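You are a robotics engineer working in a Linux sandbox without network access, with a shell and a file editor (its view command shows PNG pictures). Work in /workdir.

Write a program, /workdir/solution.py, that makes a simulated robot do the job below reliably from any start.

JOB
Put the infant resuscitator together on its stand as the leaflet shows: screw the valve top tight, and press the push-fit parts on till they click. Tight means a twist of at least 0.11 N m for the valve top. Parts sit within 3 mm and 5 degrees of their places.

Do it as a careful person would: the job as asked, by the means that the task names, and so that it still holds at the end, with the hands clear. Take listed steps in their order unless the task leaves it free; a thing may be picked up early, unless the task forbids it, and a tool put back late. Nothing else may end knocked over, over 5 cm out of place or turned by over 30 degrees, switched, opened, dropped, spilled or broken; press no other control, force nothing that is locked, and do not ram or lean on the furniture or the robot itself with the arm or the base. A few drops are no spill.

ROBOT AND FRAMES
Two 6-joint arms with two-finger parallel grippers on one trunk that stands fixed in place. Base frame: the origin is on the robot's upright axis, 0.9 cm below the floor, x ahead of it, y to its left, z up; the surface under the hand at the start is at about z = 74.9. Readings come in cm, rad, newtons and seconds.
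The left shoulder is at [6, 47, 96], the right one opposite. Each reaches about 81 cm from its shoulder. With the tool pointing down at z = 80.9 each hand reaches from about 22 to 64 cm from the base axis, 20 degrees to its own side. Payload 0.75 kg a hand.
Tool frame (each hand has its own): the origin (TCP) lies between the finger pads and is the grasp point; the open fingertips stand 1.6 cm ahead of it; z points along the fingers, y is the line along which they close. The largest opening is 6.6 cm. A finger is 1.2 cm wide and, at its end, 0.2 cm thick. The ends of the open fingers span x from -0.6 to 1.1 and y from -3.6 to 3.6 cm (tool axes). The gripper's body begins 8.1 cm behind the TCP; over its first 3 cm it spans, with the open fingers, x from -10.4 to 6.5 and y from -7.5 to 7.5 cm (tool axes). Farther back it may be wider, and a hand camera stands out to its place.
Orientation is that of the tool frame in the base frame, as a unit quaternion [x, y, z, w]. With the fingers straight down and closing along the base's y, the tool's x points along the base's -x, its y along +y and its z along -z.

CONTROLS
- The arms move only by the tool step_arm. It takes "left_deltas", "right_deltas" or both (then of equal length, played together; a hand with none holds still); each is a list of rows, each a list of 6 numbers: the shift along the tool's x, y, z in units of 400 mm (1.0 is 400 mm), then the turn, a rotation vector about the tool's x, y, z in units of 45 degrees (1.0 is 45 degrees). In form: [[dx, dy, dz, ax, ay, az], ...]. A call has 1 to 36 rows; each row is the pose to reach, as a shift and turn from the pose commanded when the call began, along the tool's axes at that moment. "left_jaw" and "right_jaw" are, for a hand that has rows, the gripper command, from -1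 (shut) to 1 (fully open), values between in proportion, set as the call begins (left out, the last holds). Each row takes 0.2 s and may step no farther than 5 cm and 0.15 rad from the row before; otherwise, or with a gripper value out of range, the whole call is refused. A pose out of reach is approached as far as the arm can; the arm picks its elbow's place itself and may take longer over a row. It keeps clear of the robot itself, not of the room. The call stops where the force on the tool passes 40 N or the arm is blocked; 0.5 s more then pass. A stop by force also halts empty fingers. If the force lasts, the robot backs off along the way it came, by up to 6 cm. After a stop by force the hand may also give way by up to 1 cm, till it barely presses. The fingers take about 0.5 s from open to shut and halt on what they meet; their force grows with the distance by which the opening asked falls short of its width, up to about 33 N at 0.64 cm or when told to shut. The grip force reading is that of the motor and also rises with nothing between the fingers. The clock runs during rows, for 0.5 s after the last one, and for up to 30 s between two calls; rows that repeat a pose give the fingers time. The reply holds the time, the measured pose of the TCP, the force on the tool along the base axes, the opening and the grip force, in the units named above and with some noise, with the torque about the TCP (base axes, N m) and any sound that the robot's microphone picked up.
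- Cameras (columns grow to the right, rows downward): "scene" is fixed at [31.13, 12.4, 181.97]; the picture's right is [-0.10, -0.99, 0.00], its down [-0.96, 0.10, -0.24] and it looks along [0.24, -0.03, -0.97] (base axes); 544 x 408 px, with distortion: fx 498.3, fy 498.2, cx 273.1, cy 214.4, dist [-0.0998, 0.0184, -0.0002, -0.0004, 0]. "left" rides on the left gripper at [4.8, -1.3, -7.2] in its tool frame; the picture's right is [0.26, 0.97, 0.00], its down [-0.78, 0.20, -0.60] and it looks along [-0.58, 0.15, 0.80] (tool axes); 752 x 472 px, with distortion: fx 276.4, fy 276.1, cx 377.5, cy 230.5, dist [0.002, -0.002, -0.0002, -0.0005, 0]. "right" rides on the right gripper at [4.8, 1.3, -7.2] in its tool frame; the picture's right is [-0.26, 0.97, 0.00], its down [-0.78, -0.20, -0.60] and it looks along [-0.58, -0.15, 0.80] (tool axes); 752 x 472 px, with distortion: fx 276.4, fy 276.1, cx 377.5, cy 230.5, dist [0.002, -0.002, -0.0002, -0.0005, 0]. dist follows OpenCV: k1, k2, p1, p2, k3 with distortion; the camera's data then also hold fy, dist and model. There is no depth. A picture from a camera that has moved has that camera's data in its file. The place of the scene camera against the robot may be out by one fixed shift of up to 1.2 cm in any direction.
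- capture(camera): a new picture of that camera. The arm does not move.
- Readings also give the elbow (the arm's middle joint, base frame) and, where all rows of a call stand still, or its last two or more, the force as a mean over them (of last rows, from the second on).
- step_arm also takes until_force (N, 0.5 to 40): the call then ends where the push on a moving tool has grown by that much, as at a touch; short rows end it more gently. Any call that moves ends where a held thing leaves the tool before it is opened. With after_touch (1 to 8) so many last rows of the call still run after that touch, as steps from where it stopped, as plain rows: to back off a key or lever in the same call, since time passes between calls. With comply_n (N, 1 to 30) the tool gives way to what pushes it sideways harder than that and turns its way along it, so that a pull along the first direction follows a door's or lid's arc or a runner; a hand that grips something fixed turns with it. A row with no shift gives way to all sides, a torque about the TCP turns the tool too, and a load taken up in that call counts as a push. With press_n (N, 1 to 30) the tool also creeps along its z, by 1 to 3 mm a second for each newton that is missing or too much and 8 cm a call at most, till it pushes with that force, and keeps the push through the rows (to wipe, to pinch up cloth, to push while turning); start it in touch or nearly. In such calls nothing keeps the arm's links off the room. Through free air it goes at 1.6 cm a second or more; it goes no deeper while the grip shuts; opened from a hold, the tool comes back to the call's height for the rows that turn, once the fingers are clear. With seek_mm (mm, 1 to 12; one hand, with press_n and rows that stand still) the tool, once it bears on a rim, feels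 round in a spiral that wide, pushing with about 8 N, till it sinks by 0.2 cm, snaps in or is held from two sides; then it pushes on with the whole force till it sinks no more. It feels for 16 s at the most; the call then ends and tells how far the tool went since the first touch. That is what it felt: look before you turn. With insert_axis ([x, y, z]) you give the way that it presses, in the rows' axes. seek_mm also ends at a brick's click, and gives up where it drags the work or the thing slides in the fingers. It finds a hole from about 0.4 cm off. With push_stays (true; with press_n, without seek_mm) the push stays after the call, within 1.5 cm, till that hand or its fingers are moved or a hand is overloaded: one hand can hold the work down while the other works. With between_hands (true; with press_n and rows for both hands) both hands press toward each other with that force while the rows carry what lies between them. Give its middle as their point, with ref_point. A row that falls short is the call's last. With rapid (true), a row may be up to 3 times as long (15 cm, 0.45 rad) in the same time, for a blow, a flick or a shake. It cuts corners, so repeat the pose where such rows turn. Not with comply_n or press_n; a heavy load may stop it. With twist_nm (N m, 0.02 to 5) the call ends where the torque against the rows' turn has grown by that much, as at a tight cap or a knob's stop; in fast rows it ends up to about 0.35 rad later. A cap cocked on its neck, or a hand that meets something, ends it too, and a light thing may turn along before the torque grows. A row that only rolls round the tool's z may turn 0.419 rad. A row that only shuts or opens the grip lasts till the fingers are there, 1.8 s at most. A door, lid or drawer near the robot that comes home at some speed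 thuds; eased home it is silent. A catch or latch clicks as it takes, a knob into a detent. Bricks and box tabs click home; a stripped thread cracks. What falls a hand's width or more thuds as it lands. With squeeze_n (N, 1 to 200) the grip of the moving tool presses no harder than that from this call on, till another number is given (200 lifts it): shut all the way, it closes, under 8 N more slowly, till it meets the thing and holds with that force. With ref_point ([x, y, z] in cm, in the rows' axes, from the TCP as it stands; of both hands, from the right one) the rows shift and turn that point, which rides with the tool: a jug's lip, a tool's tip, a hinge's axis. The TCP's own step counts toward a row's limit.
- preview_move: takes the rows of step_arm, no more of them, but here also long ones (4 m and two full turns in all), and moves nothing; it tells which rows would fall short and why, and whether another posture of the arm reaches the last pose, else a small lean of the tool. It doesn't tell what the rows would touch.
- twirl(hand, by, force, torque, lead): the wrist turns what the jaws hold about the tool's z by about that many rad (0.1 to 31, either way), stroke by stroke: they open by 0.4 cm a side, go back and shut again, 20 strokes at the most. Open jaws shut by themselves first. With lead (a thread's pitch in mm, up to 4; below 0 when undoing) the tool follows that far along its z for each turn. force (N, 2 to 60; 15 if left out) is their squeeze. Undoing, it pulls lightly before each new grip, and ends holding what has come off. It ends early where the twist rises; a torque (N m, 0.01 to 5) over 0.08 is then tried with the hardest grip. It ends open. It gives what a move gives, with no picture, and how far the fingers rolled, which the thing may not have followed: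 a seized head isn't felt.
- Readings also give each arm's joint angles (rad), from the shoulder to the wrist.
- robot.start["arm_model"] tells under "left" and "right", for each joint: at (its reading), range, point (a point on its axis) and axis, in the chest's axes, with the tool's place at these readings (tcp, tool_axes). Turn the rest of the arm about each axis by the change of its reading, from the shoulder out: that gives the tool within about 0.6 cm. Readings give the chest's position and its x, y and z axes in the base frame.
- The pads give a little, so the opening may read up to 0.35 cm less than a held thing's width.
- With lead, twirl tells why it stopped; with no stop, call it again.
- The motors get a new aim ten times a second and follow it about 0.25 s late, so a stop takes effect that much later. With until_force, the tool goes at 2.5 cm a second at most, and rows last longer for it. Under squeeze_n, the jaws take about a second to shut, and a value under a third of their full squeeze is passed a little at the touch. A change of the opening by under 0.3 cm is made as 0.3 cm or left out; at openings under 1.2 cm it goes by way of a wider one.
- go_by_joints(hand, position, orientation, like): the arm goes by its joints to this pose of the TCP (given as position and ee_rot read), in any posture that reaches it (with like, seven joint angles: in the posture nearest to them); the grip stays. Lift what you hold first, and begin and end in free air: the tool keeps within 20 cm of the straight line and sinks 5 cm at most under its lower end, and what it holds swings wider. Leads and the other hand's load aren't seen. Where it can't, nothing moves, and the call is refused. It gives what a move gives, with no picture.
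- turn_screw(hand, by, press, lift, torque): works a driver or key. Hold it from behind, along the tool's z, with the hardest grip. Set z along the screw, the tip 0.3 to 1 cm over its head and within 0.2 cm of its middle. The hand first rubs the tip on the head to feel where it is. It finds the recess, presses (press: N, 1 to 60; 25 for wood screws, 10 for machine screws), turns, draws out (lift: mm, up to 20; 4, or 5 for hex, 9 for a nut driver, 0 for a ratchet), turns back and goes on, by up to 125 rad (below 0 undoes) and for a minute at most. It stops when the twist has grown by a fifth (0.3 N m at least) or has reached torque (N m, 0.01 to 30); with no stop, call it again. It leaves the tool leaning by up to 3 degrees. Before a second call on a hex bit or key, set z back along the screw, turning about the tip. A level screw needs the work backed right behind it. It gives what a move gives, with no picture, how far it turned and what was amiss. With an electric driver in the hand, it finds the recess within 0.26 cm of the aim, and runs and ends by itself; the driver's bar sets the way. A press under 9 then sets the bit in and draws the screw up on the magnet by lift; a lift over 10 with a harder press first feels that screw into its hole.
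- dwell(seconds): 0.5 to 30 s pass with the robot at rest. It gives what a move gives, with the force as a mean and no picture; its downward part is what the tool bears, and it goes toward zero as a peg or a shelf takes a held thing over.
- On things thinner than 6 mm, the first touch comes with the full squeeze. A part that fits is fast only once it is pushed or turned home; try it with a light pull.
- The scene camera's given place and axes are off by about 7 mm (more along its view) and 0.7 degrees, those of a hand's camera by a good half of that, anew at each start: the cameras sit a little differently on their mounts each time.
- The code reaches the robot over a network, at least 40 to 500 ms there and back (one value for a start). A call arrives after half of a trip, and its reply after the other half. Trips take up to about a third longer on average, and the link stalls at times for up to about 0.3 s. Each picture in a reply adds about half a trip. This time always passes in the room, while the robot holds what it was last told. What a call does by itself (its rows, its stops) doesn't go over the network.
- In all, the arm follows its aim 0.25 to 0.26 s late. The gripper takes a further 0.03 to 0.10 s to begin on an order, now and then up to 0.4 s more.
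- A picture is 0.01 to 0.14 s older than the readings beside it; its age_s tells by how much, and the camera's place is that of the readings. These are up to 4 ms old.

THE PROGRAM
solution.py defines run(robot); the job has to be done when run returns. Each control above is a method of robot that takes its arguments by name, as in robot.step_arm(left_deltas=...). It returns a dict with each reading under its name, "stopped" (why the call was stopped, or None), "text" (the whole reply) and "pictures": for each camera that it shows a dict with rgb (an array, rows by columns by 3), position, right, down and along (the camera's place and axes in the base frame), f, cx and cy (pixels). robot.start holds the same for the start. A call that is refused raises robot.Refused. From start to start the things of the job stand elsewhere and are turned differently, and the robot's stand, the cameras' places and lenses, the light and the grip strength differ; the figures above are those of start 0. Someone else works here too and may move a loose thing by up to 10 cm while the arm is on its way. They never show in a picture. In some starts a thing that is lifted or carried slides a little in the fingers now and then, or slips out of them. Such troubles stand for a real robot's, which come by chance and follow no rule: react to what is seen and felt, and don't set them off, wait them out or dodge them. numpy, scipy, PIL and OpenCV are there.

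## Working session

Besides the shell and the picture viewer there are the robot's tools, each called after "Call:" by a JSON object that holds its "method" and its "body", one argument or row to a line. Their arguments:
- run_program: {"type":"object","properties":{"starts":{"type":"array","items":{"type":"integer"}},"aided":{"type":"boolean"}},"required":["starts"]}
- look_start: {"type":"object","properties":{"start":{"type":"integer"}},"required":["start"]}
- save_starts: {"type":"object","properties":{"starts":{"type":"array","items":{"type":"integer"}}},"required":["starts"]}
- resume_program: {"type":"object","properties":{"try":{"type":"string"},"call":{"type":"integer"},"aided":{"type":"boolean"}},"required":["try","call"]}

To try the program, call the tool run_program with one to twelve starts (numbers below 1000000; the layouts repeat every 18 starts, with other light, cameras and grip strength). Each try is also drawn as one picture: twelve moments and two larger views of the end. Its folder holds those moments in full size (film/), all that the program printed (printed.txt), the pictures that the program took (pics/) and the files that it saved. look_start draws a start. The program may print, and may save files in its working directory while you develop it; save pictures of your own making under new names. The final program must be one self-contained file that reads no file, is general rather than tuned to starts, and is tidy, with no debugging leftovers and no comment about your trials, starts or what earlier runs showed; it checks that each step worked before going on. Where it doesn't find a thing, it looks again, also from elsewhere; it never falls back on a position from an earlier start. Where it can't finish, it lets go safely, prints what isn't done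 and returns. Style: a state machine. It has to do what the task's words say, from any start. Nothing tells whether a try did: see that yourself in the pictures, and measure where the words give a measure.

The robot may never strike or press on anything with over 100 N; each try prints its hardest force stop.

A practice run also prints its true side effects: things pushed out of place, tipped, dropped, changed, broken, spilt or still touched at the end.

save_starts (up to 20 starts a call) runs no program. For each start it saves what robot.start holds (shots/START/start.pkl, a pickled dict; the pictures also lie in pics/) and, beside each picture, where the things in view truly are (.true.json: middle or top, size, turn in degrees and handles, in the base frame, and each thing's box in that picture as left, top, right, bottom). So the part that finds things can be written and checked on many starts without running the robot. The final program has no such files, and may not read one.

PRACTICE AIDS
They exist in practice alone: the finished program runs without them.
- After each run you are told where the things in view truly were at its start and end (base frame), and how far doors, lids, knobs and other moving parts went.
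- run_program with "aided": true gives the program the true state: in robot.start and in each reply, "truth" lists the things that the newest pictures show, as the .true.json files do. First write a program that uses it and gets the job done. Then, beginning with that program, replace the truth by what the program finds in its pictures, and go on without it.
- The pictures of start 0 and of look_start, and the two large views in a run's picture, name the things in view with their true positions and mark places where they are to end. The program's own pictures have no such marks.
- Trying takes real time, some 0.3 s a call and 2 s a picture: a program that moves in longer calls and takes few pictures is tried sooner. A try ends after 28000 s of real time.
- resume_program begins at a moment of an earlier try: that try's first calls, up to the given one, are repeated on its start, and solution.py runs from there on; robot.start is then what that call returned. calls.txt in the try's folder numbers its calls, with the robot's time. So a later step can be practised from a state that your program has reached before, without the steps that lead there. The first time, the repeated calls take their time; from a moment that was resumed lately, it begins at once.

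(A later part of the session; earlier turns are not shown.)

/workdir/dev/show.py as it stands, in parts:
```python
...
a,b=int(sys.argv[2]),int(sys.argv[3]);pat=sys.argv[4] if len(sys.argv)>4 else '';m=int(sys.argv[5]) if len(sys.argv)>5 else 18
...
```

```bash
cd /workdir; cat src/g_search.py; cat dev/show.py
```

```text
# ---------------------------------------------------------------------------------------------
# Searching the table
# ---------------------------------------------------------------------------------------------

CELL = 0.5
GROUND = np.stack(np.meshgrid(np.arange(15, 90, CELL), np.arange(-75, 75, CELL), 0, indexing="ij"), -1)[:, :, 0]
Guess = collections.namedtuple("Guess", "quality kind pose centre")


def square(reach, step):
    """A level grid of points round the origin."""
    return np.stack(np.meshgrid(*[np.arange(-reach, reach + step / 2, step)] * 2, 0), -1)[:, :, 0]


def peak(layer):
    return np.unravel_index(layer.argmax(), layer.shape)


class Search:
    """Looks for things anywhere on the table, in several pictures at once, and notes them in the world."""

    def __init__(self, world, pictures):
        self.world, self.pictures = world, pictures

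    def overhead(self, layer_of):
        """A map of the table: the mean of what layer_of makes of each picture, where nothing is in the way."""
        total, count = 0.0, 0.01
        ground = GROUND + (self.world.floor(GROUND)[..., None] + 1) * UP
        for picture in self.pictures:
            points = put(inv(picture.pose), ground)
            shown = picture.shows(points[::2, ::2], self.world.screens(picture)).astype(np.float32)
            scale = picture.f / np.maximum(points[..., 2], 5)
            weight = cv2.erode(cv2.resize(shown, None, fx=2, fy=2), None) * scale
            total, count = total + weight * layer_of(picture, picture.pixels(points), scale), count + weight
        return total / count

    def support(self, lines, poses, slack):
        """For each pose, how well the pictures show edges within about slack pixels of these lines on it."""
        points = np.vstack([strew(a, b, 3.5) for a, b in lines])
        farther = np.vstack([strew(a, b, 3.5) + 0.1 * unit(b - a) for a, b in lines])
        total, count = np.zeros(len(poses)), np.full(len(poses), 1.0 * len(points))
        for picture in self.pictures:
            maps = np.array([blurred(layer, slack) for layer in picture.edges_by_direction()])
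            free = cv2.erode(blurred(picture.rgb.max(2), 4), np.ones((9, 9))) > 60
            for some in np.array_split(np.arange(len(poses)), len(poses) // 500 + 1):
                seen = inv(picture.pose) @ poses[some]
                at, on = (picture.pixels(each @ seen[:, :3, :3].swapaxes(1, 2) + seen[:, None, :3, 3])
                          for each in (points, farther))
                x, y = np.moveaxis(np.rint(at.clip(0, picture.size - 1)).astype(int), -1, 0)
                shown = picture.inside(at) & free[y, x]
                total[some] += (maps[direction((on - at)[..., ::-1] * [1, -1]), y, x] * shown).sum(1) / 255
                count[some] += shown.sum(1)
        return total / count

    def place_lines(self, lines, xs, ys):
        """The pose on the table, roughly facing the robot, at which these lines are best borne out."""
        x, y, yaw = grid(xs, ys, np.arange(-0.7, 0.71, 0.05))
        poses = self.world.table.pose @ shift(x, y) @ spin(Z, yaw)
        x, y, yaw = grid(*[np.linspace(-1, 1, 5)] * 3)
        likely = self.support(lines, poses, 4).argsort()[-50:]
        poses = np.concatenate(poses[likely, None] @ shift(x, y) @ spin(Z, yaw / 40))
        return poses[self.support(lines, poses, 1.5).argmax()]

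    def find_edge(self):
        self.world.edge = self.place_lines(np.array([[(0, -60, 0), (0, 60, 0)]]), np.arange(12, 46), 0)

    def find_leaflet(self):
        self.world.forget(LEAFLET)
        foot, top = LEAFLET.solids[0].corners[:4].reshape(2, 2, 3)
        lines = [*zip(foot, top), *(foot + share * (top - foot) for share in LEAFLET_RULES)]
        self.world.note(LEAFLET, self.place_lines(lines, np.arange(56, 101, 2), np.arange(-60, 61, 2)), 1.0)

    def find_trays(self):
        blue = self.overhead(lambda picture, pixels, _: likeness(picture.tints(pixels), TRAY.colour))
        x, y = np.mgrid[-36:37, -36:37] * CELL
        turns = spin(Z, np.arange(0, np.pi, 0.05))
        mats = [(np.abs(np.dstack([x, y]) @ turn[:2, :2]) < TRAY.solids[0].corners.max(0)[:2]).all(2) for turn in turns]
        for _ in range(3):
            scores = np.array([cv2.filter2D(blue.astype(np.float32), -1, mat / mat.sum()) for mat in mats])
            k, i, j = peak(scores)
            if scores.max() < 0.45:
                break
            self.confirm(self.world.note(TRAY, self.world.table.pose @ shift(*GROUND[i, j]) @ turns[k], 1.0))
            blue[norm(GROUND - GROUND[i, j], axis=2) < 16] = 0

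    def free(self, kind, spot):
        """Whether a part could lie there, with nothing known in its way."""
        return not kind.fit or all(
            norm((put(thing.pose, np.vstack([thing.kind.skins[0], thing.kind.centre])) - spot)[:, :2], axis=1).min() > 1
            for thing in self.world.everything if thing.kind is not TRAY)

    def spots(self, kinds):
        """For each kind the free places that have its colour and edges across each other, the most marked first."""
        def marks(picture, pixels, scale):
            edges = [sample(blurred(layer, 1.5), pixels) / np.float32(255) for layer in picture.edges_by_direction()]
            tints, layers = picture.tints(pixels), []
            for kind in kinds:
                spread = np.array([blurred(layer, 0.5 * kind.size / CELL) for layer in edges])
                crossing = np.sqrt(np.multiply(*np.split(spread, 2))).mean(0)
                layers.append(scale * crossing * blurred(likeness(tints, kind.colour) ** 8, 0.3 * kind.size / CELL))
            return np.array(layers)

        for kind, layer in zip(kinds, self.overhead(marks) * (self.world.inland(GROUND) > 0)):
            peaks = (layer >= cv2.dilate(layer, np.ones((7, 7)))) & (layer > 0.05 * layer.max())
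            spots = GROUND[peaks][(-layer[peaks]).argsort()[:30]]
            yield [spot + self.world.floor(spot) * UP for spot in spots if self.free(kind, spot)]

    def views(self, point):
        """The few pictures that show a place best, with their screens."""
        found = []
        for picture in sorted(self.pictures, key=lambda picture: norm(picture.pose[:3, 3] - point) / picture.f):
            screens = self.world.screens(picture)
            if picture.shows(put(inv(picture.pose), point + 1.5 * (AROUND + UP)), screens).mean() > 0.8:
                found.append((picture, screens))
                if len(found) == 3:
                    break
        return found

    def scan(self, kind, rests, spot, views, reach):
        """The poses near a place that best fit the edges in the views: one for each of a few turns, the best first."""
        places = spot + square(reach, 0.15)
        places[..., 2] = self.world.floor(places) if kind.fit else self.world.table.pose[2, 3]
        scores = 0.0
        for picture, _ in views:
            back = inv(picture.pose) @ shift(*spot)
            centre = put(rests[0], kind.centre)
            pixels = picture.pixels(put(back, centre + places - spot)) - picture.pixels(put(back, centre))
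            span = int(min(np.abs(pixels).max() + 2, 70))
            slid = [Outline(picture, kind, back @ pose, spacing=max(span / 10, 2)).slide(span) for pose in rests]
            scores += np.array([sample(blurred(cv2.dilate(each, None), 1.0), pixels + span) for each in slid])
        best = scores.max((1, 2))
        turns = [k for k in (-best).argsort() if best[k] >= max(np.roll(best, 2 - k)[:5].max(), 0.85 * best.max())]
        return [shift(*places[peak(scores[k])]) @ rests[k] for k in turns[:3]]

    def judge(self, kind, pose, views):
        """How well a thing at about this pose fits the views, in shape and colour."""
        fits = []
        for picture, screens in views:
            carried = adjoint(inv(pose) @ self.world.table.pose)
            doubt = carried @ self.world.expect(picture, self.world.table)[1] @ carried.T
            doubt += np.diag([0.2] * 3 + [0.04] * 3) ** 2
            fits.append(track(picture, kind, inv(picture.pose) @ pose, doubt, screens))
        return sum(fit.quality * fit.share for fit in fits) / max(sum(fit.share for fit in fits), 0.6 * len(fits))

    def confirm(self, thing):
        for picture in sorted(self.pictures, key=lambda picture: norm(picture.pose[:3, 3] - thing.centre) / picture.f):
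            self.world.measure(picture, thing, strict=len(self.pictures) > 1)

    def guesses(self, kind, spots, thorough):
        """Where a thing may be, tried place by place until one is plainly right."""
        found = []
        for rank, spot in enumerate(spots):
            views = self.views(spot)
            misled = sum(np.exp(-norm(spot - place) / 8) for place in self.world.false_leads[kind])
            for face, rests in enumerate(kind.rests):
                unusual = face >= kind.faces
                if views and (not unusual or thorough and rank < 6):
                    for pose in self.scan(kind, rests, spot, views, 0.7 * kind.size + 1.2):
                        quality = self.judge(kind, pose, views) - 0.08 * unusual - 0.1 * misled
                        found.append(Guess(quality, kind, pose, put(pose, kind.centre)))
                        if quality < 0.3:
                            break
            if any(guess.quality > 0.74 for guess in found):
                break
        best = max(found, key=lambda guess: guess.quality, default=None)
        if best and best.quality < 0.58 and len(self.pictures) == 1:
            found.append(self.leaning(best))
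        return found

    def leaning(self, guess):
        """A part that fits a close picture poorly may lean on something: the best guess with it tipped a little."""
        picture, kind = self.pictures[0], guess.kind
        bearings = np.arange(8) * np.pi / 4
        tips = [change([0, 0, 0.4, 0.3 * np.cos(bearing), 0.3 * np.sin(bearing), 0]) for bearing in bearings]
        starts = inv(picture.pose) @ shift(*guess.centre) @ tips @ shift(*-guess.centre) @ guess.pose
        doubt, screens = np.diag([0.3] * 3 + [0.15] * 3) ** 2, self.world.screens(picture)
        fit = max((track(picture, kind, start, doubt, screens) for start in starts), key=lambda fit: fit.quality)
        pose = picture.pose @ fit.pose
        return Guess(fit.quality - 0.15, kind, pose, put(pose, kind.centre))

    def find(self, kinds, needed, thorough=False, hints=()):
        """Notes those of the kinds that are found, each at a place of its own; thorough means on any face."""
        kinds = [kind for kind in kinds if kind not in self.world.things]
        guesses = list(hints)
        for kind, spots in zip(kinds, self.spots(kinds)):
            guesses += self.guesses(kind, spots, thorough)
        guesses.sort(key=lambda guess: -guess.quality)
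        best, gain = {}, np.zeros((len(kinds), len(guesses)))
        for guess in guesses[::-1]:
            place = next(i for i, other in enumerate(guesses) if norm((other.centre - guess.centre)[:2]) < 2.5)
            cell = kinds.index(guess.kind), place
            best[cell], gain[cell] = guess, max(guess.quality - 0.35, 0)
        found = []
        for guess in filter(None, map(best.get, zip(*linear_sum_assignment(gain, maximize=True)))):
            dbg('guess', guess.kind.name, guess.quality, guess.centre, np.degrees(lean(guess.pose)))
            if guess.quality > needed:
                found.append(self.world.note(guess.kind, guess.pose, 3.0 if guess.kind is SOCKET else 0.4))
        for thing in found:
            self.confirm(thing)

    def find_stand(self):
        """The pale plate hardly shows, so the black socket is looked for first."""
        things = self.world.things
        self.find([SOCKET], 0.65)
        if SOCKET not in things:
            raise Trouble("the stand is not to be found")
        spot = things[SOCKET].pose[:3, 3]
        self.world.forget(SOCKET)
        turns = (heading(things[STAND].pose) if STAND in things else 0) + np.linspace(-np.pi / 4, np.pi / 4, 40)
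        self.confirm(self.world.note(STAND, self.scan(STAND, spin(Z, turns), spot, self.views(spot), 0.5)[0], 0.3))

    def find_all(self, parts):
        """Finds these parts afresh, and whatever else stands on the table."""
        self.world.forget(TRAY, LEAFLET, *parts)
        self.find_trays()
        self.find_edge()
        if STAND not in self.world.things:
            self.find_stand()
        self.find_leaflet()
        self.find(parts, 0.6)
        self.find(parts, 0.42, thorough=True)
        self.find_leaflet()

    def find_again(self, parts):
        """Measures parts in a single close picture; those that are not plainly where they were are sought in it."""
        fits = [self.world.measure(self.pictures[0], self.world.note(part.kind, part.pose, 0.4), strict=True)
                for part in parts]
        doubtful = [Guess(fit.quality + 0.03, part.kind, part.pose, part.centre) for part, fit in zip(parts, fits)
                    if fit.quality < 0.62 and fit.share > (0.8 if fit.seen else 0.45)]
        kinds = [guess.kind for guess in doubtful]
        self.world.forget(*kinds)
        self.find(kinds, 0.45, thorough=True, hints=doubtful)
"show.py run first last [pattern] [max]: sheet of fit overlays"
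import sys,glob,cv2,re,numpy as np
d=glob.glob(f'/workdir/runs/{sys.argv[1]}*')[0] if sys.argv[1]!='r' else '/tmp/replay'
a,b=int(sys.argv[2]),int(sys.argv[3]);pat=sys.argv[4] if len(sys.argv)>4 else '';m=int(sys.argv[5]) if len(sys.argv)>5 else 18
L=[l for l in open(d+'/log.txt') if '   see ' in l]
F=[f for f,l in zip(sorted(glob.glob(d+'/fits/*')),L) if a<=int(l.split()[0])<=b and re.search(pat,l)]
if len(F)>m: F=[F[int(i)] for i in np.linspace(0,len(F)-1,m)]
I=[cv2.imread(f) for f in F];n=min(6,len(I))
while len(I)%n:I.append(I[0]*0)
cv2.imwrite('/workdir/view/a.png',np.vstack([np.hstack(I[i:i+n]) for i in range(0,len(I),n)]))
```

```bash
cd /workdir/dev; python show.py 045_start300 851 856 'face mask' 12; cp ../view/a.png ../view/b.png; python show.py 045_start305 906 930 'face mask' 12; python -c "
import cv2,numpy as np
cv2.imwrite('../view/c.png',np.vstack([cv2.imread('../view/b.png'),cv2.imread('../view/a.png')]))"
```

```text
(no output)
```

View /workdir/view/c.png

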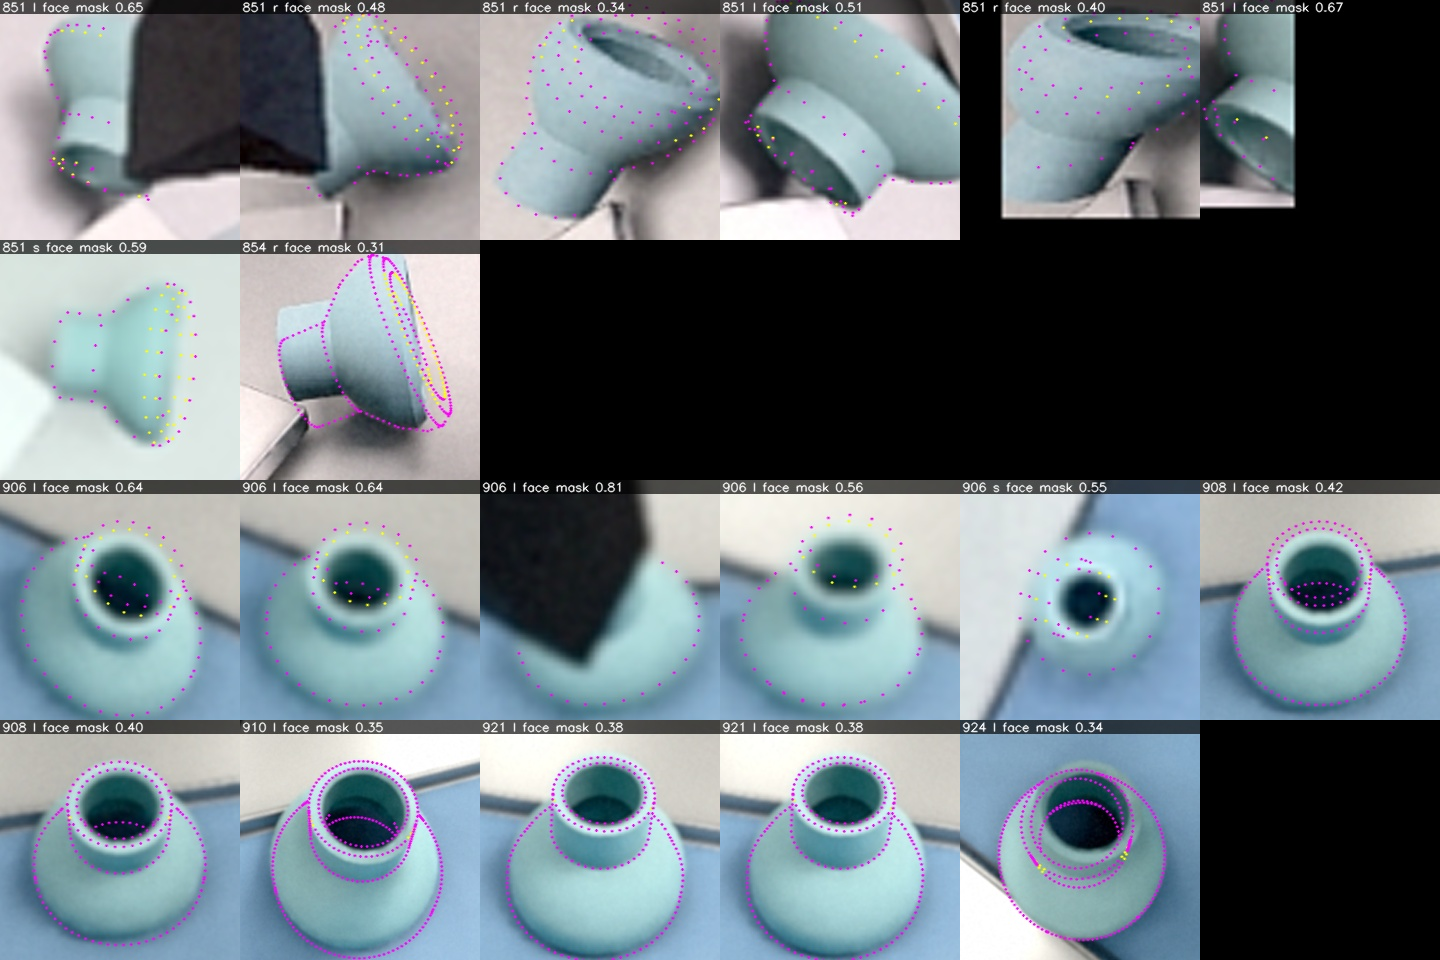

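```bash
cd /workdir; sed -n 1,200p src/f_world.py; sed -n '/^def track/,$p' src/e_vision.py; cat dev/replay.py
```

```text
# ---------------------------------------------------------------------------------------------
# The robot's picture of its surroundings
# ---------------------------------------------------------------------------------------------

FIXED = 1e-3
GRIPPER_BODY = [block((-2.7, 2.7), (-7.5, 7.5), (-12.5, -8.5), 0.2), block((-12, -3), (-2.6, 2.6), (-15, -10), 0.2),
                block((-3, 3), (-3.5, 3.5), (-22, -12.5), 0.2)]
UPPER_ARM, FOREARM = [block((-8, 3), (-4, 4), (0, 33))], [block((-3, 32), (-4, 4), (-3.5, 3.5))]
AROUND = unit([v for v in itertools.product((-1, 0, 1), repeat=3) if any(v)])


@functools.lru_cache(64)
def fingers(gap, margin):
    return [finger_piece(FINGER[a:b], gap, side, margin) for side in (-1, 1) for a, b in ((0, 2), (1, 5), (4, 6))]


class Fingertip(Hull):
    """The end of a finger; only its silhouette short of the cut is a true edge."""

    def edges(self, eye, step):
        points, ways, rim = super().edges(eye, step)
        keep = rim & (points[:, 2] > FINGER[1][0] + 0.1)
        return points[keep], ways[keep], rim[keep]


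class World:
    """The table, the things on it and the hands, as far as the pictures have shown them."""

    def __init__(self, link):
        self.link, self.estimate = link, Estimate()
        self.hands = [Hand(self, arm) for arm in link.arms]
        pictures = link.reply["pictures"]
        overhead = camera_pose(pictures["scene"])
        self.cameras = {"scene": Thing(self.estimate, None, None, overhead, [1.0] * 3 + [0.01] * 3)}
        for hand in self.hands:
            mount = inv(hand.arm.fk(hand.arm.q)) @ camera_pose(pictures[hand.side])
            self.cameras[hand.side] = Thing(self.estimate, None, hand, mount, [0.35, 0.3, 0.45] + [0.004] * 3)
        self.whites = {name: white_of(pictures[name]["rgb"]) for name in self.cameras}
        self.table = Thing(self.estimate, None, None, shift(z=74.0), [FIXED, FIXED, 1.2, 5e-4, 5e-4, 1e-4])
        self.things, self.furniture = {}, []
        self.false_leads = collections.defaultdict(list)     # where a close look did not bear a kind out
        self.edge = np.eye(4)   # a frame on the table's front edge, with x pointing inward
        self.whim = 0           # how much chance has a say in plans, so that one that failed is not just repeated
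        self.dice = np.random.default_rng(0)

    @property
    def everything(self):
        return [*self.things.values(), *self.furniture]

    def near(self, point, distance, *but):
        return [thing for thing in self.things.values() if thing not in but and norm(thing.centre - point) < distance]

    def inland(self, spots):
        """How far places are from the table's front edge."""
        return (spots[..., :2] - self.edge[:2, 3]) @ self.edge[:2, 0]

    def floor(self, spots):
        """The height of the table, a tray or the stand's plate at these places."""
        height = np.zeros(np.shape(spots)[:-1])
        for thing in self.everything:
            if thing.kind in (TRAY, STAND):
                *half, top = thing.kind.solids[thing.kind is STAND].corners.max(0)
                on_it = (np.abs((spots[..., :2] - thing.pose[:2, 3]) @ thing.pose[:2, :2]) < half).all(-1)
                height = np.where(on_it, top, height)
        return self.table.pose[2, 3] + height

    def footprints(self, hand):
        """Points of the table that are taken up by the trays' sides and all things but what this hand holds."""
        return np.vstack([put(thing.pose, np.vstack(thing.kind.skins[thing.kind is TRAY:]))[:, :2]
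                          for thing in self.everything if thing.parent is not hand])

    def free_spots(self, hand, room):
        """Places to set something down with that much room round it, the handiest first."""
        spots = np.stack(grid(np.arange(20.0, 70, 3), np.arange(-60.0, 61, 3)), 1)
        spots = np.c_[spots, self.floor(spots)]
        free = np.minimum(cKDTree(self.footprints(hand)).query(spots[:, :2])[0], self.inland(spots) - 4)
        reach = norm((spots - hand.arm.shoulder)[:, :2], axis=1)
        cost = (np.abs(reach - 52) + 0.2 * norm(spots - hand.pose[:3, 3], axis=1)
                + 10 * (room - free).clip(0) - 10 * (spots[:, 2] - self.table.pose[2, 3]))
        return spots[cost.argsort()]

    def look(self, camera):
        self.estimate.tidy()
        for hand in self.hands:
            hand.renew_play()
        picture = Picture(self.link.picture(camera), self.cameras[camera], self.whites[camera])
        for hand in self.hands:
            links = np.linalg.inv(hand.arm.links(hand.q)) @ picture.pose
            if hand.side == camera:
                picture.arms.append((fingers(hand.arm.gap, 0.09), links[6]))
            else:
                picture.arms += [(fingers(hand.arm.gap, 0.2) + GRIPPER_BODY, links[6]),
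                                 (UPPER_ARM, links[1]), (FOREARM, links[2])]
        return picture

    def screens(self, picture, but=None):
        """All that may hide a thing in this picture."""
        eye = picture.pose
        return picture.arms + [(thing.kind.solids, inv(thing.pose) @ eye) for thing in self.everything
                               if thing is not but and thing.kind is not TRAY]

    def expect(self, picture, thing):
        """A thing's pose in a picture's camera frame, and the covariance of that."""
        pose, rates = self.estimate.relative(picture.chain, thing.chain())
        return pose, rates @ self.estimate.covariance @ rates.T + np.diag([0.03 ** 2] * 3 + [0.002 ** 2] * 3)

    def measure(self, picture, thing, strict=False):
        """Fits a thing to a picture; if it is there, the estimate takes that in."""
        shape = thing.kind
        if thing.parent in self.hands and shape.grip.give > 0.2:
            arm = thing.parent.arm
            shape = shape.squashed(thing.pose_on(thing.parent)[1, :3], arm.gap + 0.003 * arm.grip_force)
        (pose, doubt), screens = self.expect(picture, thing), self.screens(picture, thing)
        fit = track(picture, shape, pose, doubt, screens)
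        may_have_turned = shape is BODY and thing.parent is self.things.get(BAG)
        if may_have_turned and fit.share > 0.2 and fit.quality < 0.55:
            turned = track(picture, shape, pose, doubt + np.diag([0, 0, 0, 0, 0, 0.2 ** 2]), screens)
            if turned.quality > max(fit.quality + 0.2, 0.6) and turned.share > 0.2:
                thing.loosen([0.02, 0.02, 0.02, 0.005, 0.005, 0.2])
                fit = turned
        if fit.quality > 0.58 and fit.share > 0.7 if strict else fit.seen:
            self.estimate.add(as_sighting(fit, picture, shape, thing.chain()))
        return fit

    def measure_above(self, picture, part):
        """Looks for a part that may have stuck on the way down to its seat; tells if it is there."""
        pose, doubt = self.expect(picture, part)
        screens = self.screens(picture, part)
        quality, rise = max((track(picture, part.kind, pose @ shift(z=rise), doubt, screens).quality, rise)
                            for rise in np.arange(0.5, part.kind.entry + 0.7, 0.5))
        if quality > 0.55:
            part.settle(part.parent, part.pose_on(part.parent) @ shift(z=rise), [0.2, 0.2, 0.3, 0.1, 0.1, 0.1])
        return quality > 0.55 and self.measure(picture, part).seen

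    def mind_knob(self, picture, part):
        """The limiter's ends have much the same edges, so the knob's colour decides; tells if they were mixed up."""
        if part.kind is not LIMITER:
            return False
        pose, screens = inv(picture.pose) @ part.pose, self.screens(picture, part)
        votes = []
        for this, that in itertools.permutations([pose, pose @ END_FOR_END]):
            points = put(this, LIMITER_KNOB)
            stands_out = picture.shows(points, screens) & picture.shows(3 * points, [(LIMITER.solids, inv(that))])
            red = likeness(picture.tints(picture.pixels(points)[None]), LIMITER.colour)
            votes.append(np.mean(stands_out * (red - 0.5)))
        mixed_up = votes[1] > votes[0] + 0.1
        if mixed_up:
            part.settle(part.parent, part.pose_on(part.parent) @ END_FOR_END, [0.1, 0.1, 0.1, 0.05, 0.05, FIXED])
        dbg('knob', *votes)
        return mixed_up

    def mind_hollow(self, picture, part):
        """The diverter has the same outline either way up; if it is darker inside its rim, it lies upside down."""
        if part.kind is not DIVERTER or abs(part.pose[2, 2]) < 0.85:
            return
        upright = part.pose[2, 2] > 0
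        circles = np.multiply.outer([2.1, 1.7], spin(Z, YAWS)[:, :3, 0]) + 1.6 * upright * UP
        rim, inside = picture.colours(picture.pixels(put(inv(picture.pose) @ part.pose, circles))).mean(2) + 5
        dbg('hollow', np.median(rim / inside))
        if (np.median(rim / inside) > 1.2) == upright:
            self.note(DIVERTER, part.pose @ shift(z=1.6) @ spin(X, np.pi), 0.2)

    def mind_spout(self, pictures, part):
        """Only its small spout shows how the diverter is turned, so that is judged from these pictures together."""
        if part.kind is not DIVERTER:
            return
        turns = np.radians(np.arange(-40, 41))
        score = sum(on_edges(picture, DIVERTER, inv(picture.pose) @ part.pose @ spin(Z, turns),
                             self.screens(picture, part), 2.0) for picture in pictures)
        turn = turns[(np.convolve(score - score.min(), [0.25, 0.5, 0.25], "same") - 25 * turns ** 2).argmax()]
        dbg('spout', np.degrees(turn), score[20:61:4] - score.max())
        if abs(turn) > 0.03:
            part.settle(part.parent, part.pose_on(part.parent) @ spin(Z, turn), [0.03] * 3 + [0.01] * 3)

    def measure_fingers(self, picture, hand):
        """Finds how a hand's camera sits, from the open fingers in its picture."""
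        tips = Kind("fingers", [Fingertip(finger_piece(FINGER[:2], hand.arm.gap, side).corners) for side in (-1, 1)])
        expected, doubt = self.expect(picture, hand)
        outline = Outline(picture, tips, expected, spacing=6.0)
        shifts = np.stack(grid(*[np.arange(-1.3, 1.31, 0.1)] * 3), 1)
        pixels = picture.pixels(put(expected, outline.points + shifts[:, None]))
        light, dark = (np.log(picture.colours(pixels + k * outline.normals).mean(2).clip(0) + 20) for k in (3, -3))
        start = expected @ shift(*shifts[np.sqrt(np.abs(light - dark)).mean(1).argmax()])
        fit = snap(picture, tips, start, expected, doubt, (), (4.0, 2.5, 1.5, 1.0, 0.7))
        if fit.quality > 0.7:
            self.estimate.add(as_sighting(fit, picture, tips, hand.chain()))
        return fit.quality > 0.7

    def let_fall(self, part):
        """Notes that a part which was let go just above the ground now rests on it."""
        rests, spot = np.concatenate(part.kind.rests), part.centre
        axes = slice(2 if part.kind.round else 0, 3)
        nearest = rests[(rests * part.pose)[:, :3, axes].sum((1, 2)).argmax()]
        self.note(part.kind, shift(*spot[:2], self.floor(spot)) @ nearest, 0.5)

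    def note(self, kind, pose, spread):
        """Notes that a thing rests on the table or in a tray, about so near this pose in the base frame."""
        upright = abs(pose[2, 2]) > 0.99
def track(picture, kind, expected, doubt, screens):
    """The best fit near an expected pose, searching as widely as the doubt about it asks for."""
    outline = Outline(picture, kind, expected, screens, 3.0)
    if not outline.enough:
        return Fit(expected, share=outline.share)
    rates = outline.rates()
    blur = np.sqrt(((rates @ doubt) * rates).sum(1).max())
    fits = [snap(picture, kind, expected, expected, doubt, screens, (2.5, 1.5, 1.0, 0.7) if blur > 1.2 else (1.2, 0.7))]
    if not kind.round and doubt[5, 5] > 0.03 ** 2:
        turns = fits[0].pose @ spin(Z, np.arange(-1, 1.01, 0.1) * min(3 * np.sqrt(doubt[5, 5]), 0.6))
        start = turns[on_edges(picture, kind, turns, screens, 4.0).argmax()]
        fits.append(snap(picture, kind, start, expected, doubt, screens, (4.0, 2.5, 1.5, 1.0, 0.7)))
    if blur > 1.5:
        reach = int(min(3 * blur + 1, 70))
        y, x = np.mgrid[-reach:reach + 1, -reach:reach + 1]
        score = blurred(outline.slide(reach), 0.8) * (1 - 0.15 * (x * x + y * y) / reach ** 2)
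        for _ in range(3):
            best = np.unravel_index(score.argmax(), score.shape)
            start = swung(picture, kind, expected, [x[best], y[best]])
            fits.append(snap(picture, kind, start, expected, doubt, screens, (4.0, 2.5, 1.5, 1.0, 0.7)))
            score[np.hypot(x - x[best], y - y[best]) < 5] = 0
            if max(fit.quality for fit in fits) > 0.6:
                break
    fits = [fit for fit in fits if fit.share > (0.3 if fit is fits[0] else 0.6) * outline.share]
    turn_cost = 0.0 if kind.round else 0.012 / doubt[5, 5]
    return max(fits, default=Fit(expected, share=outline.share),
               key=lambda fit: fit.quality - turn_cost * between(expected, fit.pose)[5] ** 2)


def as_sighting(fit, picture, kind, chain):
    """A fit's equations, weakened by what soft edges and small faults of the shape leave in doubt."""
    radius = kind.solids[0].size
    sight = kind.centre - inv(fit.pose)[:3, 3]
    depth = sight * np.hypot(max(0.25, norm(sight) / 60) * norm(sight) / picture.f, kind.rough) / radius
    floor = np.diag([kind.rough ** 2] * 3 + [(kind.rough / kind.size) ** 2] * 3)
    floor[:3, :3] += np.outer(depth, depth)
    about = adjoint(shift(*kind.centre))
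    weaken = np.linalg.inv(np.eye(6) + fit.info @ about @ floor @ about.T)
    root = np.linalg.cholesky(weaken @ fit.info + 1e-4 * np.eye(6))
    return Sighting(picture.chain, chain, fit.pose, root.T, np.linalg.solve(root, weaken @ fit.pull))
"replay.py RUN: runs the present code on a run's recorded replies, in /tmp/replay/RUN"
import sys,os;sys.path.insert(0,'/workdir/dev');d='/tmp/replay/'+sys.argv[1];os.makedirs(d,exist_ok=True);os.chdir(d)
from harness import *
class R:
    Refused=KeyError
    def __init__(s): s.f=open(f'/workdir/runs/{sys.argv[1]}/log.pkl','rb');s.n=0;s.start=s.next('start')
    def next(s,want):
        _,name,_,o=pickle.load(s.f);s.n+=1;assert name==want,(s.n,name,want)
        for p in o['pictures'].values():p['rgb']=lib.rgb(p)
        return o
    def __getattr__(s,name): return lambda **k:s.next(name)
r=R()
if len(sys.argv)>2:
    n=int(sys.argv[2])
    while pickle.load(r.f)[0]<n:pass
    run(r,resume=(sys.argv[1],n,*sys.argv[3:]),rec=r)
else:run(r,rec=r)
```

```bash
cd /workdir; sed -n 198,225p src/f_world.py; grep -n "class Fit" -A22 src/e_vision.py; sed -n '/^def snap/,/^def [a-z_]*(/p' src/e_vision.py; cat dev/seen.py; for f in runs/039_start*/log.txt runs/045_start*/log.txt; do echo "== $f $(grep -c 'put together' $f)"; grep 'MOVED' $f | cut -c1-130 | tail -2; done
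```

```text
    def note(self, kind, pose, spread):
        """Notes that a thing rests on the table or in a tray, about so near this pose in the base frame."""
        upright = abs(pose[2, 2]) > 0.99
        spread = [spread, spread, 0.03 if upright else 0.1, 0.002, 0.002, FIXED if kind.round and upright else 0.15]
        pose = inv(self.table.pose) @ pose
        if kind in (TRAY, LEAFLET):
            self.furniture.append(Thing(self.estimate, kind, self.table, pose, spread))
            return self.furniture[-1]
        return self.place(kind, self.table, pose, spread)

    def place(self, kind, parent, pose, spread):
        if kind in self.things:
            self.things[kind].settle(parent, pose, spread)
        else:
            self.things[kind] = Thing(self.estimate, kind, parent, pose, spread)
        return self.things[kind]

    def forget(self, *kinds):
        for thing in self.everything:
            if thing.kind in kinds:
                del self.estimate.current[thing]
                self.things.pop(thing.kind, None)
        self.furniture = [thing for thing in self.furniture if thing.kind not in kinds]


class Space:
    """What one hand has to keep clear of at this moment."""

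171:class Fit:
172-    """A pose in the camera's frame, the share of its edges that were found, and the equations they give."""
173-    pose: np.ndarray
174-    quality: float = 0.0
175-    share: float = 0.0
176-    info: np.ndarray = None
177-    pull: np.ndarray = None
178-
179-    @property
180-    def seen(self):
181-        return self.quality > 0.38
182-
183-
184-def swung(picture, kind, pose, pixels):
185-    """The pose, swung round the camera so that the thing shows so many pixels farther on."""
186-    centre = put(pose, kind.centre)
187-    moved = centre + np.r_[pixels, 0] * centre[2] / picture.f
188-    return change(np.r_[0, 0, 0, np.cross(unit(centre), unit(moved))]) @ pose
189-
190-
191-def snap(picture, kind, pose, expected, doubt, screens, widths=(2.5, 1.5, 1.0, 0.7)):
192-    """Draws a pose onto the nearest edges, in ever narrower bands; doubt is the covariance of the expected pose."""
193-    prior = np.linalg.inv(doubt)
def snap(picture, kind, pose, expected, doubt, screens, widths=(2.5, 1.5, 1.0, 0.7)):
    """Draws a pose onto the nearest edges, in ever narrower bands; doubt is the covariance of the expected pose."""
    prior = np.linalg.inv(doubt)
    for width in widths:
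        outline = Outline(picture, kind, pose, screens)
        if not outline.enough:
            return Fit(pose, share=outline.share)
        offsets, belief = picture.edges_across(outline.pixels, outline.normals, np.ceil(2 * width + 1))
        rates, step, rows = outline.rates(), np.zeros(6), np.arange(len(offsets))
        weights = outline.weights / outline.weights.sum()
        worth = min(outline.weights.sum() / 3, 24) / (0.5 * width) ** 2
        astray = between(expected, pose)
        for _ in range(5):
            misses = offsets - (rates @ step)[:, None]
            likely = belief * np.exp(-0.5 * (misses / width) ** 2)
            best = likely.argmax(1)
            found = weights * likely[rows, best]
            info, pull = worth * (rates.T * found) @ rates, worth * (rates.T * found) @ misses[rows, best]
            more = np.linalg.solve(info + prior / width ** 2, pull - prior / width ** 2 @ (astray + step))
            step += more
        pose = pose @ change(step)
    colour = picture.has_colour(kind, pose, screens) if kind.colour else 1.0
    return Fit(pose, colour * found.sum(), outline.share, info, pull - info @ more)


def on_edges(picture, kind, poses, screens, spacing):
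"recorded measurements"
import sys;sys.path.insert(0,'/workdir/dev')
import main,lib,pickle,glob
from main import *
np.set_printoptions(precision=2,suppress=True,linewidth=220)
KINDS={k.name:k for k in vars(main).values() if isinstance(k,Kind)}
def each(p):
    f=open(p,'rb')
    while True:
        try: yield pickle.load(f)
        except EOFError: return
class Cam:
    parent=True
    def chain(s):return ()
def records(run,want=lambda r:True):
    R=list(each(f'/workdir/runs/{run}/seen.pkl'));E=np.median([r['err'] for r in R if r['err'] is not None and r['q']>.6 and r['n']>60] or [[0,0,0]],0)
    by=collections.defaultdict(list)
    for r in R:
        r['run']=run;r['off']=norm(r['err']-E) if r['err'] is not None else np.nan
        if want(r):by[r['n']].append(r)
    for n,name,kw,o in each(f'/workdir/runs/{run}/log.pkl'):
        if n in by:
            p=o['pictures'][by[n][0]['cam']];p['rgb']=lib.rgb(p);pic=Picture(p,Cam(),by[n][0]['white'])
            for r in by[n]:
                k=KINDS[r['kind']];r['shape']=k if r['squash'] is None else Kind(k.name,[Lathe(k.solids[0].a,r['squash'])],k.colour)
                r['scr']=[(KINDS[s].solids if isinstance(s,str) else s,e) for s,e in r['scr']]
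                yield pic,r
def overlay(pic,kind,pose,screens,text,size=240):
    o=Outline(pic,kind,pose,screens,3.);cc=put(pose,kind.centre);c=pic.pixels(cc);h=max(kind.size*pic.f/max(cc[2],3)*1.15,16)
    im,M=lib.crop((255*(pic.rgb/255)**.75).astype(np.uint8),c,h,size)
    for p,w in zip(o.pixels@M[:,:2].T+M[:,2],o.weights): cv2.circle(im,tuple(int(v) for v in np.rint(p*8)),6,(255,0,255) if w>.3 else (255,255,0),-1,cv2.LINE_AA,3)
    im=im[::-1,::-1].copy();im[:14]//=3;cv2.putText(im,text,(2,11),0,.4,(255,255,255),1,cv2.LINE_AA);return im[...,::-1]
def sheet(I,n=6):
    I=list(I);n=min(n,len(I))
    while len(I)%n:I.append(I[0]*0)
    cv2.imwrite('/workdir/view/a.png',np.vstack([np.hstack(I[i:i+n]) for i in range(0,len(I),n)]))
== runs/039_start160/log.txt 0
994   !! MOVED membrane ring [51.7, -36.3, 79.6] [51.1, -37.9, 75.1] 180
1039   !! MOVED membrane ring [50.5, -38.1, 79.5] [41.1, -46.4, 89.6] 169
== runs/039_start161/log.txt 0
909   !! MOVED membrane ring [58.7, -40.0, 78.7] [56.0, -41.0, 73.7] 180
929   !! MOVED membrane ring [56.0, -41.1, 78.8] [55.7, -35.2, 73.7] 180
== runs/039_start162/log.txt 0
91   !! MOVED resuscitator bag [37.9, 45.5, 78.8] [36.3, 45.6, 78.8] 90
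101   !! MOVED intake housing [38.6, 34.9, 83.7] [-59.2, 149.1, 3.1] 90
== runs/039_start163/log.txt 1
479   !! MOVED valve top [40.7, -38.3, 77.4] [36.3, -43.4, 77.4] 0
750   !! MOVED exhaust diverter [47.1, -36.1, 80.4] [37.2, -26.9, 74.9] 0
== runs/039_start164/log.txt 1
198   !! MOVED resuscitator bag [61.6, 25.7, 83.5] [58.9, 17.0, 78.8] 90
364   !! MOVED lip valve [34.9, -26.7, 81.2] [34.4, -15.0, 75.9] 115
== runs/039_start165/log.txt 1
313   !! MOVED valve body [48.1, 25.9, 80.8] [48.5, 16.7, 75.8] 0
430   !! MOVED valve top [37.7, -29.1, 76.3] [40.0, -25.8, 76.3] 0
== runs/039_start166/log.txt 1
801   !! MOVED face mask [39.1, -16.6, 80.5] [38.6, -16.5, 75.6] 0
928   !! MOVED pressure limiter [66.2, -29.6, 79.0] [52.7, -26.8, 75.4] 90
== runs/039_start167/log.txt 0
102   !! MOVED intake housing [60.4, 25.2, 80.3] [57.2, 28.3, 76.2] 32
626   !! MOVED valve top [38.2, -24.5, 81.2] [44.9, -10.5, 75.5] 0
== runs/039_start168/log.txt 0
69   !! MOVED resuscitator stand [58.3, -12.0, 76.6] [42.2, -7.2, 76.6] 0
198   !! MOVED resuscitator bag [69.6, 28.6, 82.5] [75.2, -0.6, 77.9] 90
== runs/039_start169/log.txt 0
356   !! MOVED valve body [50.4, 26.4, 80.9] [53.8, 7.8, 74.8] 90
457   !! MOVED lip valve [57.1, -25.7, 79.7] [55.6, -21.0, 76.4] 89
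== runs/039_start170/log.txt 1
76   !! MOVED resuscitator stand [50.4, 1.2, 76.8] [40.3, 3.9, 76.8] 0
168   !! MOVED intake disc [61.6, 20.9, 80.1] [43.3, 5.4, 76.8] 0
== runs/039_start171/log.txt 0
1047   !! MOVED valve body [35.8, 5.4, 82.1] [58.0, 7.8, 75.7] 90
1047   !! MOVED valve top [33.1, 7.0, 79.5] [55.6, 11.0, 76.5] 90
== runs/045_start300/log.txt 0
712   !! MOVED exhaust diverter [45.3, -1.3, 101.0] [52.7, -20.9, 74.7] 0
826   !! MOVED face mask [44.3, 2.3, 101.4] [48.6, -1.0, 75.6] 83
== runs/045_start301/log.txt 0
121   !! MOVED resuscitator bag [58.4, 34.0, 77.1] [57.2, 33.1, 77.1] 90
745   !! MOVED face mask [49.1, 2.0, 108.4] [60.2, 14.7, 1.2] 180
== runs/045_start302/log.txt 1
642   !! MOVED exhaust diverter [45.5, 1.6, 102.7] [47.7, 17.5, 75.6] 180
707   !! MOVED exhaust diverter [45.7, -1.2, 102.4] [47.1, -23.5, 76.4] 0
== runs/045_start303/log.txt 1
626   !! MOVED membrane ring [45.5, -4.1, 103.6] [52.6, 27.2, 75.7] 180
834   !! MOVED face mask [44.7, -3.3, 102.4] [57.2, -0.3, 76.5] 68
== runs/045_start304/log.txt 0
687   !! MOVED exhaust diverter [45.5, -1.6, 108.9] [50.8, -32.9, 75.4] 0
784   !! MOVED face mask [44.8, 2.2, 108.9] [27.9, 4.9, 1.8] 0
== runs/045_start305/log.txt 0
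637   !! MOVED valve body [39.4, -5.4, 92.0] [41.8, -6.6, 91.9] 0
882   !! MOVED face mask [44.5, -3.7, 108.3] [63.4, 26.2, 76.3] 173
== runs/045_start306/log.txt 1
673   !! MOVED exhaust diverter [44.0, 1.4, 102.6] [49.5, 20.4, 75.8] 180
752   !! MOVED exhaust diverter [44.7, 4.8, 103.0] [49.9, -27.0, 76.5] 0
== runs/045_start307/log.txt 1
592   !! MOVED membrane ring [45.5, 1.9, 103.4] [44.2, 15.1, 75.4] 180
786   !! MOVED face mask [45.2, 2.5, 102.1] [52.6, 1.7, 77.0] 69
== runs/045_start308/log.txt 1
1020   !! MOVED face mask [52.8, -23.4, 81.9] [52.0, -14.0, 77.1] 68
1187   !! MOVED pressure limiter [35.7, -7.5, 95.6] [36.7, -7.6, 95.6] 0
== runs/045_start309/log.txt 1
282   !! MOVED valve body [58.7, 18.2, 79.9] [48.0, 25.9, 75.8] 0
747   !! MOVED face mask [43.9, 2.6, 108.4] [63.5, 3.3, 75.2] 68
== runs/045_start310/log.txt 1
791   !! MOVED exhaust diverter [44.9, -0.9, 101.9] [49.7, -23.3, 75.2] 0
955   !! MOVED pressure limiter [66.3, -29.5, 79.4] [52.5, -25.6, 75.5] 90
== runs/045_start311/log.txt 1
601   !! MOVED membrane ring [45.1, 1.3, 102.2] [44.0, 14.8, 74.4] 180
784   !! MOVED face mask [44.5, 1.9, 100.9] [42.6, 11.2, 75.9] 69
```

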